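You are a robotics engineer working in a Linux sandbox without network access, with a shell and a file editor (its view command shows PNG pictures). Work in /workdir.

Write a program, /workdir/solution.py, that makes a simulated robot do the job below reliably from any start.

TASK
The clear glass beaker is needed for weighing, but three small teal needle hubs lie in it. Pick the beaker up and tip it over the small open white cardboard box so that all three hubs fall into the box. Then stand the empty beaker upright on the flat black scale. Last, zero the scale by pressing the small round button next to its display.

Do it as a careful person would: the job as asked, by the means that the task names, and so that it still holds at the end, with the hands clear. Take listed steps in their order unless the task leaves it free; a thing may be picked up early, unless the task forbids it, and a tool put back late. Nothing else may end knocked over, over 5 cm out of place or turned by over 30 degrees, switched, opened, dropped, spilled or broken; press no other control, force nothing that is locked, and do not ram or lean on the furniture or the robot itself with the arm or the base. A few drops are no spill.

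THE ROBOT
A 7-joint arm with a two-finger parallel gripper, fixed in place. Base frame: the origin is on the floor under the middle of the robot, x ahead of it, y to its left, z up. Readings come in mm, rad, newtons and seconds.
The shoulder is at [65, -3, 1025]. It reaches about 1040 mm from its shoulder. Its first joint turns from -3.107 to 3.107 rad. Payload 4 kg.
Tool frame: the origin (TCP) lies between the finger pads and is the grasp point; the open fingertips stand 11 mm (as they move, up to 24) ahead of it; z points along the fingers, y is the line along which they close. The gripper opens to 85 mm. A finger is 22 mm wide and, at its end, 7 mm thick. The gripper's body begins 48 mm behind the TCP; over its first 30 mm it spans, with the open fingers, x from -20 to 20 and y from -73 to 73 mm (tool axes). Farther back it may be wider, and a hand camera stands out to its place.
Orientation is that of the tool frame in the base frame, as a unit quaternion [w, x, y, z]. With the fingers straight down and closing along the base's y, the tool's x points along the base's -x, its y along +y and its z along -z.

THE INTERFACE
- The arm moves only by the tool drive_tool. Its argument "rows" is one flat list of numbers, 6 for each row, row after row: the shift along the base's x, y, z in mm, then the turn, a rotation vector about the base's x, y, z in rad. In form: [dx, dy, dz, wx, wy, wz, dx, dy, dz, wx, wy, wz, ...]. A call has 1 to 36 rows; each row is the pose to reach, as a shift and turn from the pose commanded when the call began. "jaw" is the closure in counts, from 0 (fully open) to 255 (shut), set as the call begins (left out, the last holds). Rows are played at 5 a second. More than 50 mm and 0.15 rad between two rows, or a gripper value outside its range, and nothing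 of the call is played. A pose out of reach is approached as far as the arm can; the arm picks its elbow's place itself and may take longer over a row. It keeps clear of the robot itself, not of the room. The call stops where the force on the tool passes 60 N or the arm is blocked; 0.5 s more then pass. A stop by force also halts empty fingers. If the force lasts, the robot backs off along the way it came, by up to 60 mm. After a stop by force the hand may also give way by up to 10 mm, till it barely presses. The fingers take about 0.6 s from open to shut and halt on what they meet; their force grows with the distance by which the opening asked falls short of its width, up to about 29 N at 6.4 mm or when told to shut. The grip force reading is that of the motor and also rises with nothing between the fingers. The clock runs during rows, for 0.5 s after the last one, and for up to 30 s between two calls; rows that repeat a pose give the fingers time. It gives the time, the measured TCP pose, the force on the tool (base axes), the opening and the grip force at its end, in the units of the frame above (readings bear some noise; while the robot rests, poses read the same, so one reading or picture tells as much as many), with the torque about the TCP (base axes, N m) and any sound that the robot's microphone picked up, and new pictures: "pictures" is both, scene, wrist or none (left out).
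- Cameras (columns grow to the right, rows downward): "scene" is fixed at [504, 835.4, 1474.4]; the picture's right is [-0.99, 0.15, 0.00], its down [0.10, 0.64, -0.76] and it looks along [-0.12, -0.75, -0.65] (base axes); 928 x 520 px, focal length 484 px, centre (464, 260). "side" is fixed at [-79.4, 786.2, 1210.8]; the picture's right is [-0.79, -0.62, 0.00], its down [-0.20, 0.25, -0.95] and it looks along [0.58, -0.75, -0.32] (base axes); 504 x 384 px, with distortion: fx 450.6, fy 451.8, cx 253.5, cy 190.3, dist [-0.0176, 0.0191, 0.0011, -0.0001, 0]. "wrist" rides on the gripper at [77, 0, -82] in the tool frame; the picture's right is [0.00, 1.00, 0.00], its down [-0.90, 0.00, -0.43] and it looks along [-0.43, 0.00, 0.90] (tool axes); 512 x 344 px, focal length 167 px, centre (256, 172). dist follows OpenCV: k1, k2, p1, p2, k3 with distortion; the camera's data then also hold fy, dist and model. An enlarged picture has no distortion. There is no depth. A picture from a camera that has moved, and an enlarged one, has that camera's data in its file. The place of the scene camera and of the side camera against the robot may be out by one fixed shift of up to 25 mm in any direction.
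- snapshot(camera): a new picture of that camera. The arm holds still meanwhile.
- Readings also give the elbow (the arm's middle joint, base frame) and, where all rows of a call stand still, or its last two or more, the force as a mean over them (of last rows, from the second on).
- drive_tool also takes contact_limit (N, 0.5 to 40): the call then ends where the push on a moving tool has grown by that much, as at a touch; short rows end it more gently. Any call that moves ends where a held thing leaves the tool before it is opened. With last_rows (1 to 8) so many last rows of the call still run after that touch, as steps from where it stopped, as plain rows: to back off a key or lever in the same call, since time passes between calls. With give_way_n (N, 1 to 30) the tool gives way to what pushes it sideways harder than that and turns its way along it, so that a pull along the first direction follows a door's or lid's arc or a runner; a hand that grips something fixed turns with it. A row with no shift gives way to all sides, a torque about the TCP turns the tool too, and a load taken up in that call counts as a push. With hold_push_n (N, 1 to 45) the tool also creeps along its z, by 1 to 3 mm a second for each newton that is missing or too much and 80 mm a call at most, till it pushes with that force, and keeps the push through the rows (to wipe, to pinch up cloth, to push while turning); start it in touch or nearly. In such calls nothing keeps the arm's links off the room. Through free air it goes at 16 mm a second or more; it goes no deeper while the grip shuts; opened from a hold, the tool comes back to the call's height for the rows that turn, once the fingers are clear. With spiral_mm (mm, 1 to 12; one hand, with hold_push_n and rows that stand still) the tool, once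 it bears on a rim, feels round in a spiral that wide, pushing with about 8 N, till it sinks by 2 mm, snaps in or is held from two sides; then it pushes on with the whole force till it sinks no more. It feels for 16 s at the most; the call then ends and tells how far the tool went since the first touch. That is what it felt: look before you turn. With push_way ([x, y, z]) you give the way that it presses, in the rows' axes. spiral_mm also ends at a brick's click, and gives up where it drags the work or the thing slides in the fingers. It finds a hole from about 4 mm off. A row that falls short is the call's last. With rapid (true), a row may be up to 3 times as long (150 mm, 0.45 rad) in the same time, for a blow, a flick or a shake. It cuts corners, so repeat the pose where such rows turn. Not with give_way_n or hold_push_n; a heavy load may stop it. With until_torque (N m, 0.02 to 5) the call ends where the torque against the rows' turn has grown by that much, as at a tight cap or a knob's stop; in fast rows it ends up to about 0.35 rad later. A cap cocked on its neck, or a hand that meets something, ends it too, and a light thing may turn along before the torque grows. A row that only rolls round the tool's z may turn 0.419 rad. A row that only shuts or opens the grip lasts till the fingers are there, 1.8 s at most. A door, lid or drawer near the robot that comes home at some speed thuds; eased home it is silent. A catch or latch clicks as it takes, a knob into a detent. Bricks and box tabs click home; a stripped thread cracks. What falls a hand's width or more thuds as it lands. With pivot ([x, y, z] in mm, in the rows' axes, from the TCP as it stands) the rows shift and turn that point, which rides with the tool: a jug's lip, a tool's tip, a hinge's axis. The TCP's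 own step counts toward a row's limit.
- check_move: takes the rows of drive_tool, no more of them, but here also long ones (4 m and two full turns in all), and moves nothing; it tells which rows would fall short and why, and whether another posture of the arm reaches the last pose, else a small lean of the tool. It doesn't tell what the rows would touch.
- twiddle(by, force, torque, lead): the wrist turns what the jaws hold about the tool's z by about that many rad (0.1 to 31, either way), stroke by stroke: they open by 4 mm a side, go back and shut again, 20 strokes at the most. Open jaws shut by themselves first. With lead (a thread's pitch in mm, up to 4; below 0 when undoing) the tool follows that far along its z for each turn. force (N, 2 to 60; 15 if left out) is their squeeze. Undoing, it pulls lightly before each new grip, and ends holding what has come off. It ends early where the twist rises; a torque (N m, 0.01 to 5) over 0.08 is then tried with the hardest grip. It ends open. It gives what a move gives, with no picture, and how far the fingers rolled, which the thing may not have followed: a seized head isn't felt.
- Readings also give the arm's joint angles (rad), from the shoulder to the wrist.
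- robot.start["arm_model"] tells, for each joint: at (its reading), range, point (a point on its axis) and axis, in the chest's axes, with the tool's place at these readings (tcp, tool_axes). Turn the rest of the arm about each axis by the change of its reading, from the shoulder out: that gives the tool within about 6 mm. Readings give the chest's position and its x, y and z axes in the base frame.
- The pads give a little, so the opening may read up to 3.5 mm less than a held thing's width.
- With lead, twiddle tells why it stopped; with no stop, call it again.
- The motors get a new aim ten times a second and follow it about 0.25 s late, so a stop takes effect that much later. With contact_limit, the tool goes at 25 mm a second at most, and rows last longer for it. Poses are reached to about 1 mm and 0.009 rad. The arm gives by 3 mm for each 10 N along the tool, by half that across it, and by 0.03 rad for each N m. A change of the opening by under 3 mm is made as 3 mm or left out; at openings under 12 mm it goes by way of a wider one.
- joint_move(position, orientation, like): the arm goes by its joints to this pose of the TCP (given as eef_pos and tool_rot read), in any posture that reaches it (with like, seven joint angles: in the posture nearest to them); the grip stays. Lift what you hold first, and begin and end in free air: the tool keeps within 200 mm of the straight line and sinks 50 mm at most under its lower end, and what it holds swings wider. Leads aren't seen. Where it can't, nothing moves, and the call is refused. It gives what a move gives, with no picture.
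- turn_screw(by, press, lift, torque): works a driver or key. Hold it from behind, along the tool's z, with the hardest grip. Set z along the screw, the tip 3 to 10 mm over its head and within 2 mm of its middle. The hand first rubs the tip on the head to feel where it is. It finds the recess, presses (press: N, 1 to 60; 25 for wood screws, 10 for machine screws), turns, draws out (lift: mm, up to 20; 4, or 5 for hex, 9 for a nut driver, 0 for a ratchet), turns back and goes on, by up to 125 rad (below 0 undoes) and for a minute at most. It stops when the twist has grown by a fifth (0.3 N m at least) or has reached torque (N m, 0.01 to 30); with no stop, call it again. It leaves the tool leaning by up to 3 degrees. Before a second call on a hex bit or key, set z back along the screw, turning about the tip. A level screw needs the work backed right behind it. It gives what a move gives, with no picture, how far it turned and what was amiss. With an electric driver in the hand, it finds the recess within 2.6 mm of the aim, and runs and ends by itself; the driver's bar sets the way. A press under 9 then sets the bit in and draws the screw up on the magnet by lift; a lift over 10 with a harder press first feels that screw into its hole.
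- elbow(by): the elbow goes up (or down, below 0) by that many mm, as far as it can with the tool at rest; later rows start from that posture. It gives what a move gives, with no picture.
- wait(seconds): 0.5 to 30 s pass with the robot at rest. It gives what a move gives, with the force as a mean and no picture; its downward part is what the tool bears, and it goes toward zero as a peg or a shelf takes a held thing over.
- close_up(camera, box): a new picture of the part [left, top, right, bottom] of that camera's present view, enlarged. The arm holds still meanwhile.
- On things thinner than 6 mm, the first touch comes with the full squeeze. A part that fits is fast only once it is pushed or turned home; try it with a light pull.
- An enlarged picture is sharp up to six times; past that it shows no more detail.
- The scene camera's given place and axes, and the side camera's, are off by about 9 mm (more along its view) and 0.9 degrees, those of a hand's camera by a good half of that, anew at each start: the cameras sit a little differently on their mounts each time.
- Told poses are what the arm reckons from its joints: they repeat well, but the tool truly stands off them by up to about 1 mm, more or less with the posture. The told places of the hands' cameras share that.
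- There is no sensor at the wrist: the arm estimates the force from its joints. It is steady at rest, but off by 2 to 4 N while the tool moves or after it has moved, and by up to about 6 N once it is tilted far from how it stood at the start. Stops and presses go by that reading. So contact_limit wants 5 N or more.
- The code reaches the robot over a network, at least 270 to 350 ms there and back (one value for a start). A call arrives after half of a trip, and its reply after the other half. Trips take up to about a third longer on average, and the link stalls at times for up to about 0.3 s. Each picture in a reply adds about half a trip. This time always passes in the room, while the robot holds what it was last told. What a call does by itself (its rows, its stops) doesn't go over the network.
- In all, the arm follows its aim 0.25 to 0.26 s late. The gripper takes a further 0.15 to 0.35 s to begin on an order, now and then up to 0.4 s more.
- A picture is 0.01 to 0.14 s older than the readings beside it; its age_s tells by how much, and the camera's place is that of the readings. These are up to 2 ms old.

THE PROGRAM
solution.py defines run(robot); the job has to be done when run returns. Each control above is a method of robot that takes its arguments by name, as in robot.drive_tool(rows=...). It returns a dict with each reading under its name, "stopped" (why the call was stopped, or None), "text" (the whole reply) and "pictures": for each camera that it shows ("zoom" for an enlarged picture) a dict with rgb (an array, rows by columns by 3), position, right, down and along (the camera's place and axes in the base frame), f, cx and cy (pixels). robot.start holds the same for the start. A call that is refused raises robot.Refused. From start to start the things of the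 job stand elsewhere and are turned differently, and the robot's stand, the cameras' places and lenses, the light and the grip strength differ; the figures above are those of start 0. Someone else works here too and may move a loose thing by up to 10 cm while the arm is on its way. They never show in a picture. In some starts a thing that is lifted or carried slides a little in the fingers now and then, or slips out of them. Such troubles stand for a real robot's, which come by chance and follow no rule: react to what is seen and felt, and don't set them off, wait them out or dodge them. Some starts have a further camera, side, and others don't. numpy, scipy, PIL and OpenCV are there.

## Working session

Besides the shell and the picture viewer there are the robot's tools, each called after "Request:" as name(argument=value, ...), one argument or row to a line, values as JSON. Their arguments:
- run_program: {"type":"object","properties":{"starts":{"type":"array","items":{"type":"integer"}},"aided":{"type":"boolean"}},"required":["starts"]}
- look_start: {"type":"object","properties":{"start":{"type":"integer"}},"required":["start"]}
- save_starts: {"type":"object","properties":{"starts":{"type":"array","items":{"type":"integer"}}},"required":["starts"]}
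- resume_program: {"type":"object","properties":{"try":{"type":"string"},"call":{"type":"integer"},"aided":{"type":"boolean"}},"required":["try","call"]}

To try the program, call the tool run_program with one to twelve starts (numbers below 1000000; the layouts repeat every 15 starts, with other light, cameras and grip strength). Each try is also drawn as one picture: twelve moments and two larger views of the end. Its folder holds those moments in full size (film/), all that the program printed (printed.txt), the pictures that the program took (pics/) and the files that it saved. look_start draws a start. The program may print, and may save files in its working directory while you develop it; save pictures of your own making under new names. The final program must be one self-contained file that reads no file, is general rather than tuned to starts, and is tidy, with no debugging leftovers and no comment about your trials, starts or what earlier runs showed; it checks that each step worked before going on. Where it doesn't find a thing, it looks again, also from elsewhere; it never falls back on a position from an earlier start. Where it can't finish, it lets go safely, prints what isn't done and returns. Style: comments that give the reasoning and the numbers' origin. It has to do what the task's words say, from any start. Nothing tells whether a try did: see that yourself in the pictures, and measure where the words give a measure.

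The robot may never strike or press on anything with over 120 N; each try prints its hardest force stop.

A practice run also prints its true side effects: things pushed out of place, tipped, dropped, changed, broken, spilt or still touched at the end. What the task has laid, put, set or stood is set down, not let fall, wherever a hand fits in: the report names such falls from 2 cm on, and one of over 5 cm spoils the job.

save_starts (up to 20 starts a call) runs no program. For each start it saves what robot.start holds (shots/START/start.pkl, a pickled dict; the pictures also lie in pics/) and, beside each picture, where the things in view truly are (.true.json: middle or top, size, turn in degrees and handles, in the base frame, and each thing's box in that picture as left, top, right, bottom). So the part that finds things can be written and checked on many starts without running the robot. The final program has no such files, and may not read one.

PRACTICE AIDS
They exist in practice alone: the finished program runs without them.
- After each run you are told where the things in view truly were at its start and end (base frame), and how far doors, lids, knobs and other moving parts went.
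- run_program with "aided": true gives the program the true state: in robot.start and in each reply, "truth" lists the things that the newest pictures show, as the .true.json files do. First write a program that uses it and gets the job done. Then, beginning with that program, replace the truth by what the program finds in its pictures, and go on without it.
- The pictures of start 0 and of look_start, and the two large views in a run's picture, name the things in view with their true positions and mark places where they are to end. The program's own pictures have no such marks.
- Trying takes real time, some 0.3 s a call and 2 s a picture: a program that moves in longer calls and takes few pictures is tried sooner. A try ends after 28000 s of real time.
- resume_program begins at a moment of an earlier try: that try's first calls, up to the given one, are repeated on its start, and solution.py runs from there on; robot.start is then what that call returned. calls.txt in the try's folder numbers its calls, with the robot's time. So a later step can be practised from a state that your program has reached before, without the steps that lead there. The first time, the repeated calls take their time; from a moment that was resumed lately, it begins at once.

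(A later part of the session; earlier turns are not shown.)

```bash
cd /workdir; wc -l dev/main.py; sed -n 1,380p dev/main.py
```

```text
1108 dev/main.py
"""Empty the beaker into the cardboard box, stand it on the scale and zero the scale.

All things are found with the hand camera: the outline of each (a ring, a rectangle) is laid at its
known height over the table and matched to the pictures. The beaker is taken from the side, so a
roll of the wrist pours it out while the camera keeps looking into it.

Lengths are in mm and angles in degrees unless said otherwise. A pose is (position, axes).
"""
from dataclasses import dataclass, replace

import cv2
import numpy as np
from scipy.optimize import least_squares
from scipy.spatial.transform import Rotation

# Measured sizes of the things. Their places are always taken from the pictures.
TABLE = 750.0                                      # height of the table's top
BEAKER_R, BEAKER_H = 35.2, 95.0
BOX_L, BOX_W, BOX_H = 105.0, 85.0, 58.0
SCALE_W, SCALE_L, SCALE_H = 170.0, 220.0, 18.0
PAN_AT = np.array([0.0, 18.0, 0.0])                # these three from the middle of the scale's top
DISPLAY_AT = np.array([0.0, -86.0, 0.0])
BUTTON_AT = np.array([55.0, -86.0, 3.0])
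HIGH = TABLE + 280     # the tallest thing is 170 high, a joint move may sag by 50, fingers jut 24
NUDGE = 120.0          # a loose thing may have been moved by 100 since it was last seen

# The arm, from its model: the shoulder and the lengths on to elbow, wrist and tool.
SHOULDER = np.array([60.0, 0.0, 1025.0])
UPPER_ARM, FOREARM, HAND = 421.0, 314.0, 310.0
FROM_ABOVE, FROM_SIDE = 1, -1                      # the two ways in which the wrist can bend
SHUT_TIP = 24.0                                    # how far shut fingers stand ahead of the TCP

# The grip. At 70 from the vertical the wrist clears the table and the box. 58 up the beaker is
# above its centre of mass and leaves 37 to slide; 4 ahead keeps the spout off the palm.
GRIP_LEAN, GRIP_HEIGHT, GRIP_AHEAD = 70.0, 58.0, 4.0

# The pour, in rolls of 5. The hubs slide out between 105 and 120 of tilt and are still safe at 50,
# where the camera, from 70 higher, sees the whole box beside the beaker.
ROLL_STEP, FULL_TILT, AIM_STEP, AIM_RISE = 5.0, 130.0, 11, 70.0

UP = np.array([0.0, 0.0, 1.0])


class Setback(Exception):
    """A step did not work."""


# ---------------------------------------------------------------------------------- geometry

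def turn(axis, degrees):
    return Rotation.from_euler(axis, degrees, degrees=True).as_matrix()


def rotvec(axes):
    return Rotation.from_matrix(axes).as_rotvec()


def level(heading):
    """The level unit vector of a heading (0 is along x, 90 along y)."""
    return np.array([np.cos(np.radians(heading)), np.sin(np.radians(heading)), 0.0])


def heading_of(vector):
    return np.degrees(np.arctan2(vector[1], vector[0]))


def bearing(point):
    return heading_of(point[:2] - SHOULDER[:2])


def apart(a, b):
    return np.linalg.norm(a[:2] - b[:2])


def tool_axes(heading, lean):
    """Fingers leaning from straight down towards the heading, with the camera on that side."""
    return turn('z', heading) @ turn('y', -lean) @ np.diag([1.0, -1.0, -1.0])


def compose(outer, inner):
    return outer[0] + outer[1] @ inner[0], outer[1] @ inner[1]


def raised(pose, by):
    return pose[0] + by * UP, pose[1]


def backed_off(pose):
    """Where the open hand stands clear of a beaker that it would grip at this pose."""
    return pose[0] - 75 * level(heading_of(pose[1][:, 2])) + 40 * UP, pose[1]


def between(start, end, step, swing):
    """Poses on to the end, at most step mm and swing rad apart."""
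    shift, spin = end[0] - start[0], rotvec(end[1] @ start[1].T)
    count = max(1, int(np.ceil(max(np.linalg.norm(shift) / step, np.linalg.norm(spin) / swing))))
    return [(start[0] + shift * part, Rotation.from_rotvec(spin * part).as_matrix() @ start[1])
            for part in np.arange(1, count + 1) / count]


# ------------------------------------------------------------------------------------- the arm

def posture(pose, bend):
    """The joint angles (rad) that reach a pose with the elbow straight up."""
    position, axes = pose
    wrist = position - HAND * axes[:, 2] - SHOULDER
    j1 = np.arctan2(wrist[1], wrist[0])
    j4 = np.arccos(np.clip((wrist @ wrist - UPPER_ARM ** 2 - FOREARM ** 2)
                           / (2 * UPPER_ARM * FOREARM), -1, 1))
    j2 = (np.arctan2(np.hypot(wrist[0], wrist[1]), wrist[2])
          - np.arctan2(FOREARM * np.sin(j4), UPPER_ARM + FOREARM * np.cos(j4)))
    forearm = Rotation.from_euler('ZY', [j1, j2 + j4]).as_matrix()
    hand = forearm.T @ axes @ np.diag([-1.0, -1.0, 1.0])
    j5 = -np.arctan2(bend * hand[1, 2], bend * hand[0, 2])
    j6 = bend * np.arccos(np.clip(hand[2, 2], -1, 1))
    j7 = -np.arctan2(bend * hand[2, 1], -bend * hand[2, 0])
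    return np.array([j1, j2, 0.0, j4, j5, j6, j7])


def round_shoulder(start, goal):
    """Level side poses from above one to above another, at the height of the higher.

    The wrist goes round the shoulder, since a straight line could bring it too close.
    """
    ends = []
    for position, axes in (start, goal):
        wrist = position - HAND * axes[:, 2]
        ends.append((bearing(wrist), apart(wrist, SHOULDER), heading_of(axes[:, 2]),
                     np.degrees(np.arccos(-axes[2, 2]))))
    path = []
    for angle, radius, heading, lean in np.linspace(*ends, 12):
        axes = tool_axes(heading, lean)
        position = SHOULDER + radius * level(angle) + HAND * axes[:, 2]
        path.append((np.append(position[:2], max(start[0][2], goal[0][2])), axes))
    return path


def in_line(point):
    """A side pose towards a point, in the arm's own plane, where the wrist changes its bend easily."""
    position = SHOULDER + 680 * level(bearing(point))            # half stretched
    return np.append(position[:2], HIGH), tool_axes(bearing(point), GRIP_LEAN)


def joint_room(poses, bend):
    """How far (rad) the joints stay from their limits, a stretched elbow and a straight wrist."""
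    _, j2, _, j4, j5, j6, _ = np.array([posture(pose, bend) for pose in poses]).T
    return np.min([2.0 - abs(j2), 2.53 - j4, j4 - 0.4, 2.9 - abs(j5), 2.04 - abs(j6), abs(j6) - 0.1])


class Arm:
    def __init__(self, robot):
        self.robot = robot
        self.read(robot.start)
        self.aim = self.pose                       # the commanded pose, from which rows count
        self.bend = FROM_ABOVE

    def read(self, reply):
        self.reply, self.opening = reply, reply['grip_width']
        self.pose = (np.array(reply['eef_pos'], float),
                     Rotation.from_quat(np.roll(reply['tool_rot'], -1)).as_matrix())

    @property
    def heading(self):
        return heading_of(self.aim[1][:, 2])

    def follow(self, *poses, step=30.0, swing=0.12, **options):
        """Go through the poses; tells whether the last one was reached."""
        path = []
        for pose in poses:
            path += between(path[-1] if path else self.aim, pose, step, swing)
        for first in range(0, len(path), 36):
            part = path[first:first + 36]
            rows = [float(value) for position, axes in part
                    for value in (*(position - self.aim[0]), *rotvec(axes @ self.aim[1].T))]
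            self.read(self.robot.drive_tool(rows=rows, **options))
            # Four times the arm's accuracy means that it fell short.
            if (self.reply['stopped'] or np.linalg.norm(self.pose[0] - part[-1][0]) > 4
                    or np.linalg.norm(rotvec(self.pose[1] @ part[-1][1].T)) > 0.04):
                self.aim = self.pose
                return False
            self.aim = part[-1]
        return True

    def move(self, *poses, **options):
        if not self.follow(*poses, **options):
            raise Setback(f"a move ended early: {self.reply['stopped'] or 'out of reach'}")

    def rise_to(self, height):
        if self.aim[0][2] < height - 1:
            self.move(raised(self.aim, height - self.aim[0][2]))

    def joint_move(self, pose, bend):
        self.read(self.robot.joint_move(
            position=pose[0].tolist(), like=posture(pose, bend).tolist(),
            orientation=np.roll(Rotation.from_matrix(pose[1]).as_quat(), 1).tolist()))
        if self.reply['stopped']:
            self.aim = self.pose
            raise Setback(f"a joint move ended early: {self.reply['stopped']}")
        self.aim, self.bend = pose, bend

    def travel(self, pose, bend):
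        """Go with an empty hand, above everything on the table, to a pose at that height."""
        self.rise_to(HIGH)
        if bend == FROM_SIDE:
            if self.bend == FROM_ABOVE:
                self.joint_move(in_line(pose[0]), FROM_SIDE)
            self.move(*round_shoulder(self.aim, pose), pose)
        else:
            if self.bend == FROM_SIDE:
                self.move(*round_shoulder(self.aim, in_line(self.aim[0])))
            self.joint_move(pose, FROM_ABOVE)

    def jaw(self, counts):
        # Six resting rows and the call's last half second cover the gripper's delay and stroke.
        self.read(self.robot.drive_tool(rows=[0.0] * 36, jaw=counts))

    def holds_beaker(self):
        return abs(self.opening - 2 * BEAKER_R) < 7


# ----------------------------------------------------------------------------------- clearance

@dataclass
class Solid:
    """An upright block on the table: a rectangle of these half sides, widened by a radius."""
    place: np.ndarray
    top: float
    radius: float = 0.0
    half: tuple = (0.0, 0.0)
    yaw: float = 0.0

    def distance(self, points):
        local = (points[..., :2] - self.place[:2]) @ turn('z', self.yaw)[:2, :2]
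        side = np.linalg.norm(np.maximum(np.abs(local) - self.half, 0), axis=-1) - self.radius
        return np.hypot(np.maximum(side, 0), np.maximum(points[..., 2] - self.top, 0))


ROBOT_BODY = [Solid(np.array([20.0, 30.0]), 900.0, half=(150, 170)), Solid(SHOULDER, 1150.0, 70.0)]


def hand_balls(opening):
    """Balls (x, y, z, radius in the tool frame) that cover wrist, camera and fingers."""
    y, tip = opening / 2 + 6, 11 + 13 * np.sqrt(max(0.0, 1 - opening / 85))
    balls = [(0, 0, z, 38) for z in (-115, -150, -185, -220)] + [(0, 0, -270, 50), (0, 0, -320, 50)]
    balls += [(-36, 0, -95, 22), (-36, 0, -112, 22), (80, 0, -100, 25), (55, 0, -120, 16)]
    for side in (-1, 1):
        balls += [(0, side * y, tip - 10, 13), (0, side * y, tip - 25, 13),
                  (0, side * (y + 9), tip - 52, 18), (0, side * (y / 3 + 43), -70, 17),
                  (0, side * 52, -90, 17), (0, side * 18, -72, 23), (58, side * 25, -152, 22)]
    return np.array(balls, float)


def clearance(poses, balls, solids):
    """The least gap between the balls and the table or the solids, over these tool poses."""
    points = np.array([position + balls[:, :3] @ axes.T for position, axes in poses])
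    gap = np.min([points[..., 2] - TABLE] + [solid.distance(points) for solid in solids], axis=0)
    return (gap - balls[:, 3]).min()


@dataclass
class Hold:
    """How the beaker sits in the hand. Between two flat pads it can only tilt about their axis."""
    rim: np.ndarray                                # the middle of its rim, in the tool frame
    lean: float                                    # the tool's lean at which it is upright

    @property
    def axis(self):
        return np.array([np.sin(np.radians(self.lean)), 0.0, -np.cos(np.radians(self.lean))])

    @property
    def frame(self):
        """The rim's pose in the tool frame."""
        return self.rim, tool_axes(0, self.lean).T

    def upright(self, foot, heading):
        """The tool pose at which the beaker stands with its foot there."""
        axes = tool_axes(heading, self.lean)
        return foot + BEAKER_H * UP - axes @ self.rim, axes

    def foot(self, pose):
        return pose[0] + pose[1] @ (self.rim - BEAKER_H * self.axis)

    def balls(self):
        """Balls that cover the hand and the beaker's wall."""
        wall = np.array([(BEAKER_R - 3) * level(angle) - depth * UP
                         for angle in np.arange(0, 360, 22.5) for depth in (3, 25, 48, 70, 92)])
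        wall = self.rim + wall @ self.frame[1].T
        return np.vstack([hand_balls(2 * BEAKER_R), np.column_stack([wall, np.full(len(wall), 4)])])


FIRST_HOLD = Hold(Hold(None, GRIP_LEAN).axis * (BEAKER_H - GRIP_HEIGHT) + GRIP_AHEAD * UP, GRIP_LEAN)


# --------------------------------------------------------------------------------------- plans
# Each plan tries headings all round. It counts the gap in mm up to an ample one, adds 6 for each
# 0.1 rad that the joints have to spare, and takes off a little for a wide swing of the hand.

def best_plan(scored, what):
    if not scored:
        raise Setback(f'there is no room to {what}')
    return max(scored, key=lambda entry: entry[0])[1]


def plan_side_approach(foot, hold, solids):
    """The heading from which the hand best takes the beaker, or leaves it, at this place."""
    scored = []
    for offset in np.arange(-120, 121, 5.0):
        heading = bearing(foot) + offset
        grip = hold.upright(foot, heading)
        back = backed_off(grip)
        poses = [grip, *between(grip, back, 40, 1), raised(back, 75), raised(grip, 90)]
        room, gap = joint_room(poses, FROM_SIDE), clearance(poses, hand_balls(85), solids)
        if room > 0.05 and gap > 0:
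            scored.append((min(gap, 25) + 60 * min(room, 0.25) - 0.06 * abs(offset), heading))
    return best_plan(scored, 'reach the beaker from the side')


def pour_path(hold, box, heading, way):
    """Tool poses that roll the beaker over, with its lip as low over the box as there is room."""
    balls, path = hold.balls(), []
    for roll in np.arange(0, 180, ROLL_STEP):
        # A beaker that has tilted in the fingers starts upright; the hand then eases to its
        # usual lean, for which the wrist has room.
        lean = np.interp(roll, (0, 60), (hold.lean, GRIP_LEAN))
        axes = tool_axes(heading, lean) @ turn('z', way * roll)
        axis = axes @ hold.axis
        tilt = np.arccos(np.clip(axis[2], -1, 1))
        flow = level(heading_of(axis if roll else way * axes[:, 1]))
        lip = axes @ hold.rim + BEAKER_R * (flow * np.cos(tilt) - UP * np.sin(tilt))
        # The hubs leave with some speed, so the lip stays 12 short of the box's middle.
        pose = np.append(box.place[:2], box.top) - 12 * flow - lip, axes
        while clearance([pose], balls, [box]) < 10:
            pose = raised(pose, 2)
        path.append(pose)
        if np.degrees(tilt) >= FULL_TILT:
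            break
    return path


def plan_pour(hold, box, solids, heading_now):
    """The heading and the way of the roll for the pour."""
    scored = []
    for heading in bearing(box.place) + np.arange(-75, 91, 15.0):
        for way in (-1, 1):
            path = pour_path(hold, box, heading, way)
            poses = path + [raised(pose, AIM_RISE) for pose in path[:AIM_STEP + 1]]
            # The last joint ends at 3.05 rad; the elbow, leaning aside, adds about 0.25.
            last_joint = posture(path[0], FROM_SIDE)[6] - way * np.radians(ROLL_STEP * (len(path) - 1))
            room = min(joint_room(poses, FROM_SIDE), 3.3 - abs(last_joint))
            gap = clearance(poses, hold.balls(), solids)
            if room > 0.05 and gap > 8:
                score = min(gap, 30) + 60 * min(room, 0.4) - 0.05 * abs(heading - heading_now)
                scored.append((score, (heading, way)))
    return best_plan(scored, 'pour')


def carry_path(hold, start, goal, solids):
    """Poses that take the upright beaker across, no higher than it takes to clear everything."""
    path = round_shoulder(start, goal)
    # 25 is a slide in the fingers (up to 12) and as much again for errors of sight.
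    while clearance(path, hold.balls(), solids) < 25 and path[0][0][2] < HIGH:
        path = [raised(pose, 10) for pose in path]
    return path + [goal]


def plan_press(button, solids):
    """The axes with which the shut fingers best come straight down on the button."""
    scored = []
    for offset in np.arange(-120, 121, 5.0):
        axes = tool_axes(bearing(button) + offset, 0)
        poses = [(button + (SHUT_TIP + height) * UP, axes) for height in (0, 30, 60, 100, 240)]
        gap = clearance(poses, hand_balls(0)[hand_balls(0)[:, 2] < 0], solids)    # not the tips
        if joint_room(poses, FROM_ABOVE) > 0.05 and gap > 0:
            scored.append((min(gap, 30) - 0.03 * abs(offset), axes))
    return best_plan(scored, 'press the button')


def look_poses(point):
    """Poses from which the camera looks down on a point, the steepest first."""
    for lean, offset in ((10, 0), (25, 70), (25, -70), (40, 0)):
```

```bash
cd /workdir; sed -n 380,760p dev/main.py
```

```text
    for lean, offset in ((10, 0), (25, 70), (25, -70), (40, 0)):
        heading = bearing(point) + offset
        axes = tool_axes(heading, lean)
        # The fingers hide the lower third of the picture, so the point goes 20 above its middle.
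        slope = np.tan(np.radians(lean - CAMERA_TILT + 20))
        camera = axes @ CAMERA_AT + HIGH * UP
        position = np.append(point[:2], HIGH) - camera * (1, 1, 0)
        pose = position - (camera[2] - point[2]) * slope * level(heading), axes
        if joint_room([pose], FROM_ABOVE) > 0.05:
            yield pose


# The square in which the arm can work from the side; views (TCP, heading, lean) that together
# cover it, and other ones for a second look.
WORK_MIDDLE, WORK_HALF = np.array([620.0, 150.0, TABLE]), 420.0
SURVEYS = ((((400, 330, 1060), 45, 25), ((400, 0, 1060), 0, 30), ((560, -160, 1050), 80, 35)),
           (((330, 200, 1080), 0, 35), ((700, 200, 1040), -40, 20), ((680, -120, 1040), 60, 25)))


# ------------------------------------------------------------------------------------ pictures

CAMERA_AT, CAMERA_TILT = np.array([77.0, 0.0, -81.1]), 25.52      # as told, in the tool frame
CAMERA_AXES = turn('y', -CAMERA_TILT) @ turn('z', 90)


class View:
    """A picture of the hand camera.

    Its colours are kept as logarithms less those of the table's wood, which takes out the
    camera's colour cast and makes a contrast the same in light and shade.
    """

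    def __init__(self, picture, opening, offset, wood, blur=0.6):
        blurred = cv2.GaussianBlur(np.asarray(picture['rgb'], np.float32), (0, 0), blur)
        self.colours = np.log(blurred + 12) - np.float32(wood)    # 12 swamps the grain in black
        self.f, self.middle = picture['f'], np.array([picture['cx'], picture['cy']]) - 0.5
        self.axes = np.column_stack([picture[key] for key in ('right', 'down', 'along')])
        axes = Rotation.from_matrix(self.axes @ CAMERA_AXES.T).as_matrix()
        self.tool = picture['position'] - axes @ CAMERA_AT, axes
        self.position = picture['position'] + axes @ offset
        self.opening = opening

    def pixels(self, points):
        ahead = (points - self.position) @ self.axes
        return self.middle + self.f * ahead[..., :2] / np.maximum(ahead[..., 2:], 1.0)

    def sample(self, points):
        """The colours seen at these points; NaN outside the picture."""
        at = self.pixels(points).astype(np.float32)
        colours = cv2.remap(self.colours, at.reshape(len(at), -1, 2), None, cv2.INTER_LINEAR,
                            borderValue=(np.nan,) * 3)
        return colours.reshape(points.shape)

    def shows(self, points):
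        """Which points are in the picture and not behind the gripper."""
        rays = points - self.position
        rays = rays / np.linalg.norm(rays, axis=-1, keepdims=True)
        balls = hand_balls(self.opening)
        balls = balls[balls[:, 0] < 30]                           # not the camera's own housing
        centres = self.tool[0] + balls[:, :3] @ self.tool[1].T - self.position
        hidden = rays @ centres.T > np.sqrt((centres ** 2).sum(1) - balls[:, 3] ** 2)
        return ~hidden.any(-1) & np.isfinite(self.sample(points)[..., 0])


# An outline is an array of (point, direction along it, step across it).

def line(start, end, across, count):
    along = np.subtract(end, start) / np.linalg.norm(np.subtract(end, start))
    return np.array([(point, along, across) for point in np.linspace(start, end, count)])


def ring(radius, count, width):
    return np.array([(radius * level(angle), level(angle + 90), width * level(angle))
                     for angle in np.arange(count) * 360 / count])


def rectangle(size, corner, count, width, centre=(0, 0, 0)):
    sides = []
    for k in range(4):
        middle = centre + level(90 * k) * size[k % 2] / 2
        end = level(90 * k + 90) * (size[1 - k % 2] / 2 - corner)
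        sides.append(line(middle - end, middle + end, width * level(90 * k), count))
    return np.vstack(sides)


def patch(length, width):
    return np.vstack([line((-length / 2, y, 0), (length / 2, y, 0), (0, 1, 0), 5)
                      for y in np.linspace(-width / 2, width / 2, 5)])


def placed(outline, pose):
    moved = outline @ pose[1].T
    return moved[:, 0] + pose[0], moved[:, 1], moved[:, 2]


def level_grid(middle, half, cell):
    steps = np.arange(-int(half / cell), int(half / cell) + 1) * cell
    return middle + np.dstack(np.meshgrid(steps, steps, [0.0], indexing='ij'))


# Tests on the colours before, on and after a point of an outline. 1 is a plain yes; the divisors
# are about half the contrast that each thing has in a sharp picture.

def warmth(colour):
    return colour[..., 0] - colour[..., 2]


def dark_line(before, on, after):
    return (np.minimum(before.mean(-1), after.mean(-1)) - on.mean(-1)) / 0.12


def see_through(before, on, after):
    """The same hue on both sides, as inside and outside a glass."""
    return (0.45 - np.abs(warmth(after) - warmth(before))) / 0.15


def any_line(before, on, after):
    """Against black, the glass's edge is light."""
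    return np.maximum(dark_line(before, on, after), 0.6 * dark_line(-before, -on, -after))


def lighter(before, on, after):
    return (after.mean(-1) - before.mean(-1)) / 0.3


def step_edge(before, on, after):
    return (np.abs(after - before).max(-1) - 0.05) / 0.25


def card_edge(before, on, after):
    """The white cut edge of the card, or the step from the box's inside to what lies behind."""
    return np.maximum(step_edge(before, on, after), 0.8 * dark_line(-before, -on, -after))


def grey(before, on, after):
    return (-0.2 - warmth(on)) / 0.15


def blue(before, on, after):
    return (-1.2 - warmth(on)) / 0.3


def red(before, on, after):
    return (on[..., 0] - on[..., 1] - 0.3) / 0.3


def is_teal(colour):
    """Far greener than grey, which is 0.25 greener than the wood, and bluish too."""
    return (colour[..., 1] - colour[..., 0] > 0.75) & (warmth(colour) < -0.9)


def strength(view, points, across, test):
    return np.nan_to_num(test(*(view.sample(points + k * across) for k in (-1, 0, 1))))


def support(view, outline, positions, axes, test):
    """For each of many positions in the tool frame, the share of the outline that is seen."""
    points, _, across = placed(outline, (0, view.tool[1] @ axes))
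    origins = view.tool[0] + np.atleast_2d(positions) @ view.tool[1].T
    return np.clip(strength(view, origins[:, None] + points, across, test), 0, 1).mean(1)


def refine(views, outline, test, pose_of, start, spread):
    """Fit the numbers that place an outline to the nearest edges, to a fraction of a pixel."""
    fit = start = np.array(start, float)
    for reach in (2, 1.25, 1):
        offsets = np.arange(-reach, reach + 0.1, 0.25)
        marks = []
        for view in views:
            points, along, across = placed(outline, pose_of(view, fit))
            probes = points[:, None] + offsets[:, None] * across[:, None]
            profile = np.maximum(strength(view, probes, across[:, None], test), 0)
            profile = cv2.GaussianBlur(profile, (7, 1), 1.3, borderType=cv2.BORDER_REPLICATE)
            nearest = (profile * (1 - 0.3 * (offsets / reach) ** 2)).argmax(1)
            peak = np.clip(nearest, 1, len(offsets) - 2)
            a, b, c = (profile[np.arange(len(peak)), peak + k] for k in (-1, 0, 1))
            at = offsets[peak] + 0.25 * np.clip((c - a) / np.maximum(4 * b - 2 * a - 2 * c, 1e-6), -1, 1)
            tangent = view.pixels(points + along) - view.pixels(points)
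            normal = tangent[:, ::-1] * (1, -1) / (np.linalg.norm(tangent, axis=1)[:, None] + 1e-9)
            marks.append((view.pixels(points + at[:, None] * across), normal * np.minimum(b, 1)[:, None]))

        def misfit(numbers):
            gaps = [((view.pixels(placed(outline, pose_of(view, numbers))[0]) - found) * normal).sum(1)
                    for view, (found, normal) in zip(views, marks)]
            return np.concatenate(gaps + [0.5 * (numbers - start) / spread])

        fit = least_squares(misfit, fit, loss='soft_l1', f_scale=0.5).x
    return fit


@dataclass
class Thing:
    """What a thing looks like from above: outlines with their tests, the sharpest edge first."""
    name: str
    top: float
    parts: tuple
    yaws: tuple = (0,)
    cell: float = 3.0                              # the search's step, about its edges' width
    enough: float = 0.6                            # the score from which it counts as seen

    @property
    def radius(self):
        return max(np.linalg.norm(outline[:, 0], axis=1).max() for outline, _ in self.parts)


@dataclass
class Sighting:
    place: np.ndarray                              # the middle of the thing's top
    yaw: float
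    score: float

    def point(self, offset):
        return self.place + turn('z', self.yaw) @ offset


RIM = ring(BEAKER_R - 0.9, 48, 3.0)                # the middle of the glass
DISPLAY = rectangle((60, 24), 4, 5, 2.5, DISPLAY_AT)
BEAKER = Thing('beaker', TABLE + BEAKER_H, ((RIM, dark_line), (ring(BEAKER_R, 24, 14), see_through)),
               cell=1.5, enough=0.45)
# From the side, and on the scale, the glass mirrors too much for the test of hue.
BEAKER_NEAR = replace(BEAKER, parts=((RIM, any_line),), enough=0.5)
BEAKER_ON_SCALE = replace(BEAKER_NEAR, top=BEAKER.top + SCALE_H)
# In the hand the rim is a dark band, 2 wide; of its two edges one shows against any background.
RIM_BAND = np.vstack([ring(BEAKER_R - 1.4, 36, -1.0), ring(BEAKER_R + 0.6, 36, 1.0)])
BOX = Thing('box', TABLE + BOX_H, ((rectangle((BOX_L - 1, BOX_W - 1), 6, 10, 3.0), card_edge),
                                   (patch(BOX_L - 16, BOX_W - 16), grey)), range(0, 180, 4), enough=0.7)
SCALE = Thing('scale', TABLE + SCALE_H, ((DISPLAY, step_edge),
                                         (rectangle((SCALE_W, SCALE_L), 25, 8, 4.0), step_edge),
                                         (patch(SCALE_W - 24, SCALE_L - 24), grey)), range(0, 360, 4), enough=0.5)
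# The two tall things, with the (height, radius) of the solids that are kept clear round them: a
# bottle with a blue cap, and a bin whose white lid has a red slot and a raised flap.
BOTTLE = Thing('bottle', TABLE + 146, ((ring(16.5, 16, 3.0), step_edge), (patch(20, 20), blue)), enough=0.4)
BIN = Thing('bin', TABLE + 134, ((ring(56, 32, 5.0), step_edge), (ring(47, 32, 1.0), grey),
                                 (patch(30, 30), red)), enough=0.2)
TALL_THINGS = ((BIN, ((170, 75),)), (BOTTLE, ((120, 31), (151, 17))))


def search(views, thing, near, half, table):
    """The likeliest places of a thing on the table, within a square, best first."""
    margin = int(thing.radius / thing.cell) + 2
    grid = level_grid(np.append(near[:2], thing.top), half + margin * thing.cell, thing.cell)
    size = len(grid) - 2 * margin
    shown = np.float32([view.shows(grid) for view in views])
    maps, scores = {}, []
    for yaw in thing.yaws:
        score = 1.0
        for outline, test in thing.parts:
            passed, seen = np.zeros((2, len(views), size, size), np.float32)
            for point, _, across in zip(*placed(outline, (0, turn('z', yaw)))):
                # One map of the test serves all points whose direction is within 15 of each other.
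                key = test, round(np.linalg.norm(across), 1), heading_of(across) % 180 // 15
                if key not in maps:
                    step = key[1] * level(15 * key[2] + 7.5)
                    maps[key] = shown * np.clip([strength(view, grid, step, test) for view in views], 0, 1)
                i, j = margin + np.round(point[:2] / thing.cell).astype(int)
                passed += maps[key][:, i:i + size, j:j + size]
                seen += shown[:, i:i + size, j:j + size]
            # Up to a third of an outline may be hidden without loss.
            score = score * passed / np.maximum(seen, len(outline) * 2 / 3)
        # Two views have to agree, where there are that many: this rules out other heights.
        scores.append(np.sort(score, axis=0)[-2:].prod(0) ** (1 / min(len(views), 2)))
    places, sightings = grid[margin:-margin, margin:-margin], []
    best = np.max(scores, axis=0) * (table.distance(places * (1, 1, 0)) == 0)
    yaws = np.argmax(scores, axis=0)
    for _ in range(4):
        at = np.unravel_index(best.argmax(), best.shape)
        sightings.append(Sighting(places[at], thing.yaws[yaws[at]], best[at]))
        best[np.linalg.norm(places - places[at], axis=-1) < thing.radius] = 0
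    # What has under a quarter of the score that is needed isn't worth a closer look.
    return [sighting for sighting in sightings if sighting.score > thing.enough / 4]


# The edges of the two open finger pads that the camera sees, from the gripper's sizes.
PADS = np.vstack([edge for side in (-1, 1) for edge in (
    line((10.5, side * 44.5, 9.3), (10.5, side * 47.5, 9.3), (0, 0, 1.2), 6),
    line((6, side * 42.6, 11.6), (-6, side * 42.6, 11.6), (0, 0.6 * side, -0.9), 8),
    line((-11, side * 42.6, 6), (-11, side * 42.6, -22), (0, 0.8 * side, 0), 12),
    line((11, side * 44, 6), (11, side * 44, -22), (0, 0.6 * side, 0), 8),
    line((11, side * 49.1, 6), (11, side * 49.1, -10), (0, 0.6 * side, 0), 6))])


def camera_offset(views):
    """How far the camera sits from its told place: the pads seem shifted the opposite way."""
    shift = np.zeros(3)
    for step, count in ((1.5, 14), (0.5, 3)):      # out to 21, four times the usual error
        shifts = shift + step * np.mgrid[(slice(-count, count + 1),) * 3].reshape(3, -1).T
        pads = PADS * [[1], [1], [max(1, step / 0.75)]]
        shift = shifts[sum(support(view, pads, shifts, np.eye(3), step_edge) for view in views).argmax()]
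    return -refine(views, PADS, step_edge, lambda view, by: compose(view.tool, (by, np.eye(3))), shift, 5)


def wood_colour(views):
    """The table's colour: it fills most of the work area, and only the red bin is warmer."""
    area = level_grid(WORK_MIDDLE, WORK_HALF / 2, 5)
    colours = np.vstack([view.sample(area)[view.shows(area)] for view in views])
    low, high = np.percentile(warmth(colours), (50, 80))
    return colours[(warmth(colours) >= low) & (warmth(colours) <= high)].mean(0)


def table_outline(views):
    """The rectangle round the largest stretch of wood in the work area."""
    cell = 10.0
    area = level_grid(WORK_MIDDLE, WORK_HALF, cell)
    wood = np.any([view.shows(area) & (np.abs(warmth(view.sample(area))) < 0.2) for view in views], axis=0)
    _, labels = cv2.connectedComponents(cv2.morphologyEx(np.uint8(wood), cv2.MORPH_OPEN, np.ones((3, 3))))
    if not labels.any():
        raise Setback('the table is not seen')
    cells = area[labels == np.bincount(labels[labels > 0]).argmax()]
    middle, size, yaw = cv2.minAreaRect(np.float32(cells[:, :2]))
    return Solid(np.array(middle), TABLE, cell, np.array(size) / 2, yaw)


class Eyes:
    def __init__(self, arm):
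        self.arm = arm
        lens = arm.robot.start['pictures']['wrist']
        self.f, self.middle = lens['f'], np.array([lens['cx'], lens['cy']])
        self.size = np.array(np.shape(lens['rgb'])[1::-1])
        self.offset, self.wood, self.table = np.zeros(3), np.zeros(3), None

    def picture(self, middle=(0.5, 0.5), share=1.0):
        """An enlargement of a part of the camera's field, both given as fractions of it."""
        middle = np.clip(middle, share / 2, 1 - share / 2)
        box = np.round([(middle - share / 2) * self.size, (middle + share / 2) * self.size])
        reply = self.arm.robot.close_up(camera='wrist', box=box.astype(int).ravel().tolist())
        return reply['pictures']['zoom']

    def view(self, picture, blur=0.6):
        return View(picture, self.arm.opening, self.offset, self.wood, blur)

    def close_up(self, point, radius, axes=np.eye(3)):
        """A view that just holds the circle round a point, enlarged up to the useful six times."""
        camera, tool = compose(self.arm.pose, (CAMERA_AT + self.offset, np.eye(3)))
        ahead = (placed(ring(radius, 24, 1), (point, axes))[0] - camera) @ tool @ CAMERA_AXES
        pixels = self.middle + self.f * ahead[:, :2] / np.maximum(ahead[:, 2:], 1.0)
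        at = np.clip(pixels / self.size, 0, 1)
        low, high = at.min(0), at.max(0)
        picture = self.picture((low + high) / 2, max((high - low).max(), 1 / 6))
        # Smoothing over 0.4 mm takes out the grain and the glints on the glass, and keeps all edges.
        return self.view(picture, max(0.6, 0.4 * picture['f'] / np.linalg.norm(point - camera)))

    def survey(self, stations):
        """Views from these stations; they also give the camera's offset and the table."""
        wide, fingers = [], []
        for position, heading, lean in stations:
            self.arm.travel((np.array(position, float), tool_axes(heading, lean)), FROM_ABOVE)
            wide.append(self.picture())
            fingers.append(self.picture((0.5, 0.68), 0.45))
        self.offset, self.wood = np.zeros(3), np.zeros(3)
        self.offset = camera_offset([self.view(picture) for picture in fingers])
        self.wood = wood_colour([self.view(picture) for picture in wide])
        views = [self.view(picture) for picture in wide]
        self.table = table_outline(views)
        return views

    def confirm(self, thing, place):
        """A close look at a place; gives the thing's exact pose if it is within 12 of it."""
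        view = self.close_up(np.append(place[:2], thing.top), thing.radius + 15)
        found = search([view], thing, place, 12, self.table)
        if not found or found[0].score < thing.enough:
            return None

        def pose_of(_, numbers):
            return np.append(numbers[:2], thing.top), turn('z', numbers[2])
        x, y, yaw = refine([view], *thing.parts[0], pose_of, (*found[0].place[:2], found[0].yaw), 3)
        return Sighting(np.array([x, y, thing.top]), yaw, found[0].score)

    def find(self, thing, place):
        """Look, from where the hand is, for a thing at its last place and then round about it."""
        seen = self.confirm(thing, place)
        if not seen:
            wide = self.close_up(np.append(place[:2], thing.top), NUDGE + thing.radius)
            for guess in search([wide], thing, place, NUDGE, self.table)[:2]:
                seen = seen or self.confirm(thing, guess.place)
        return seen

    def held_rim(self, hold):
        """The hold as the camera sees it, searched round the last one; None if the rim is unclear."""
        rim, axes = compose(self.arm.pose, hold.frame)
        view = self.close_up(rim, BEAKER_R + 18, axes)
        # A slide goes some 5 to 20 down and tilts the beaker by up to 8; more than that is searched.
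```

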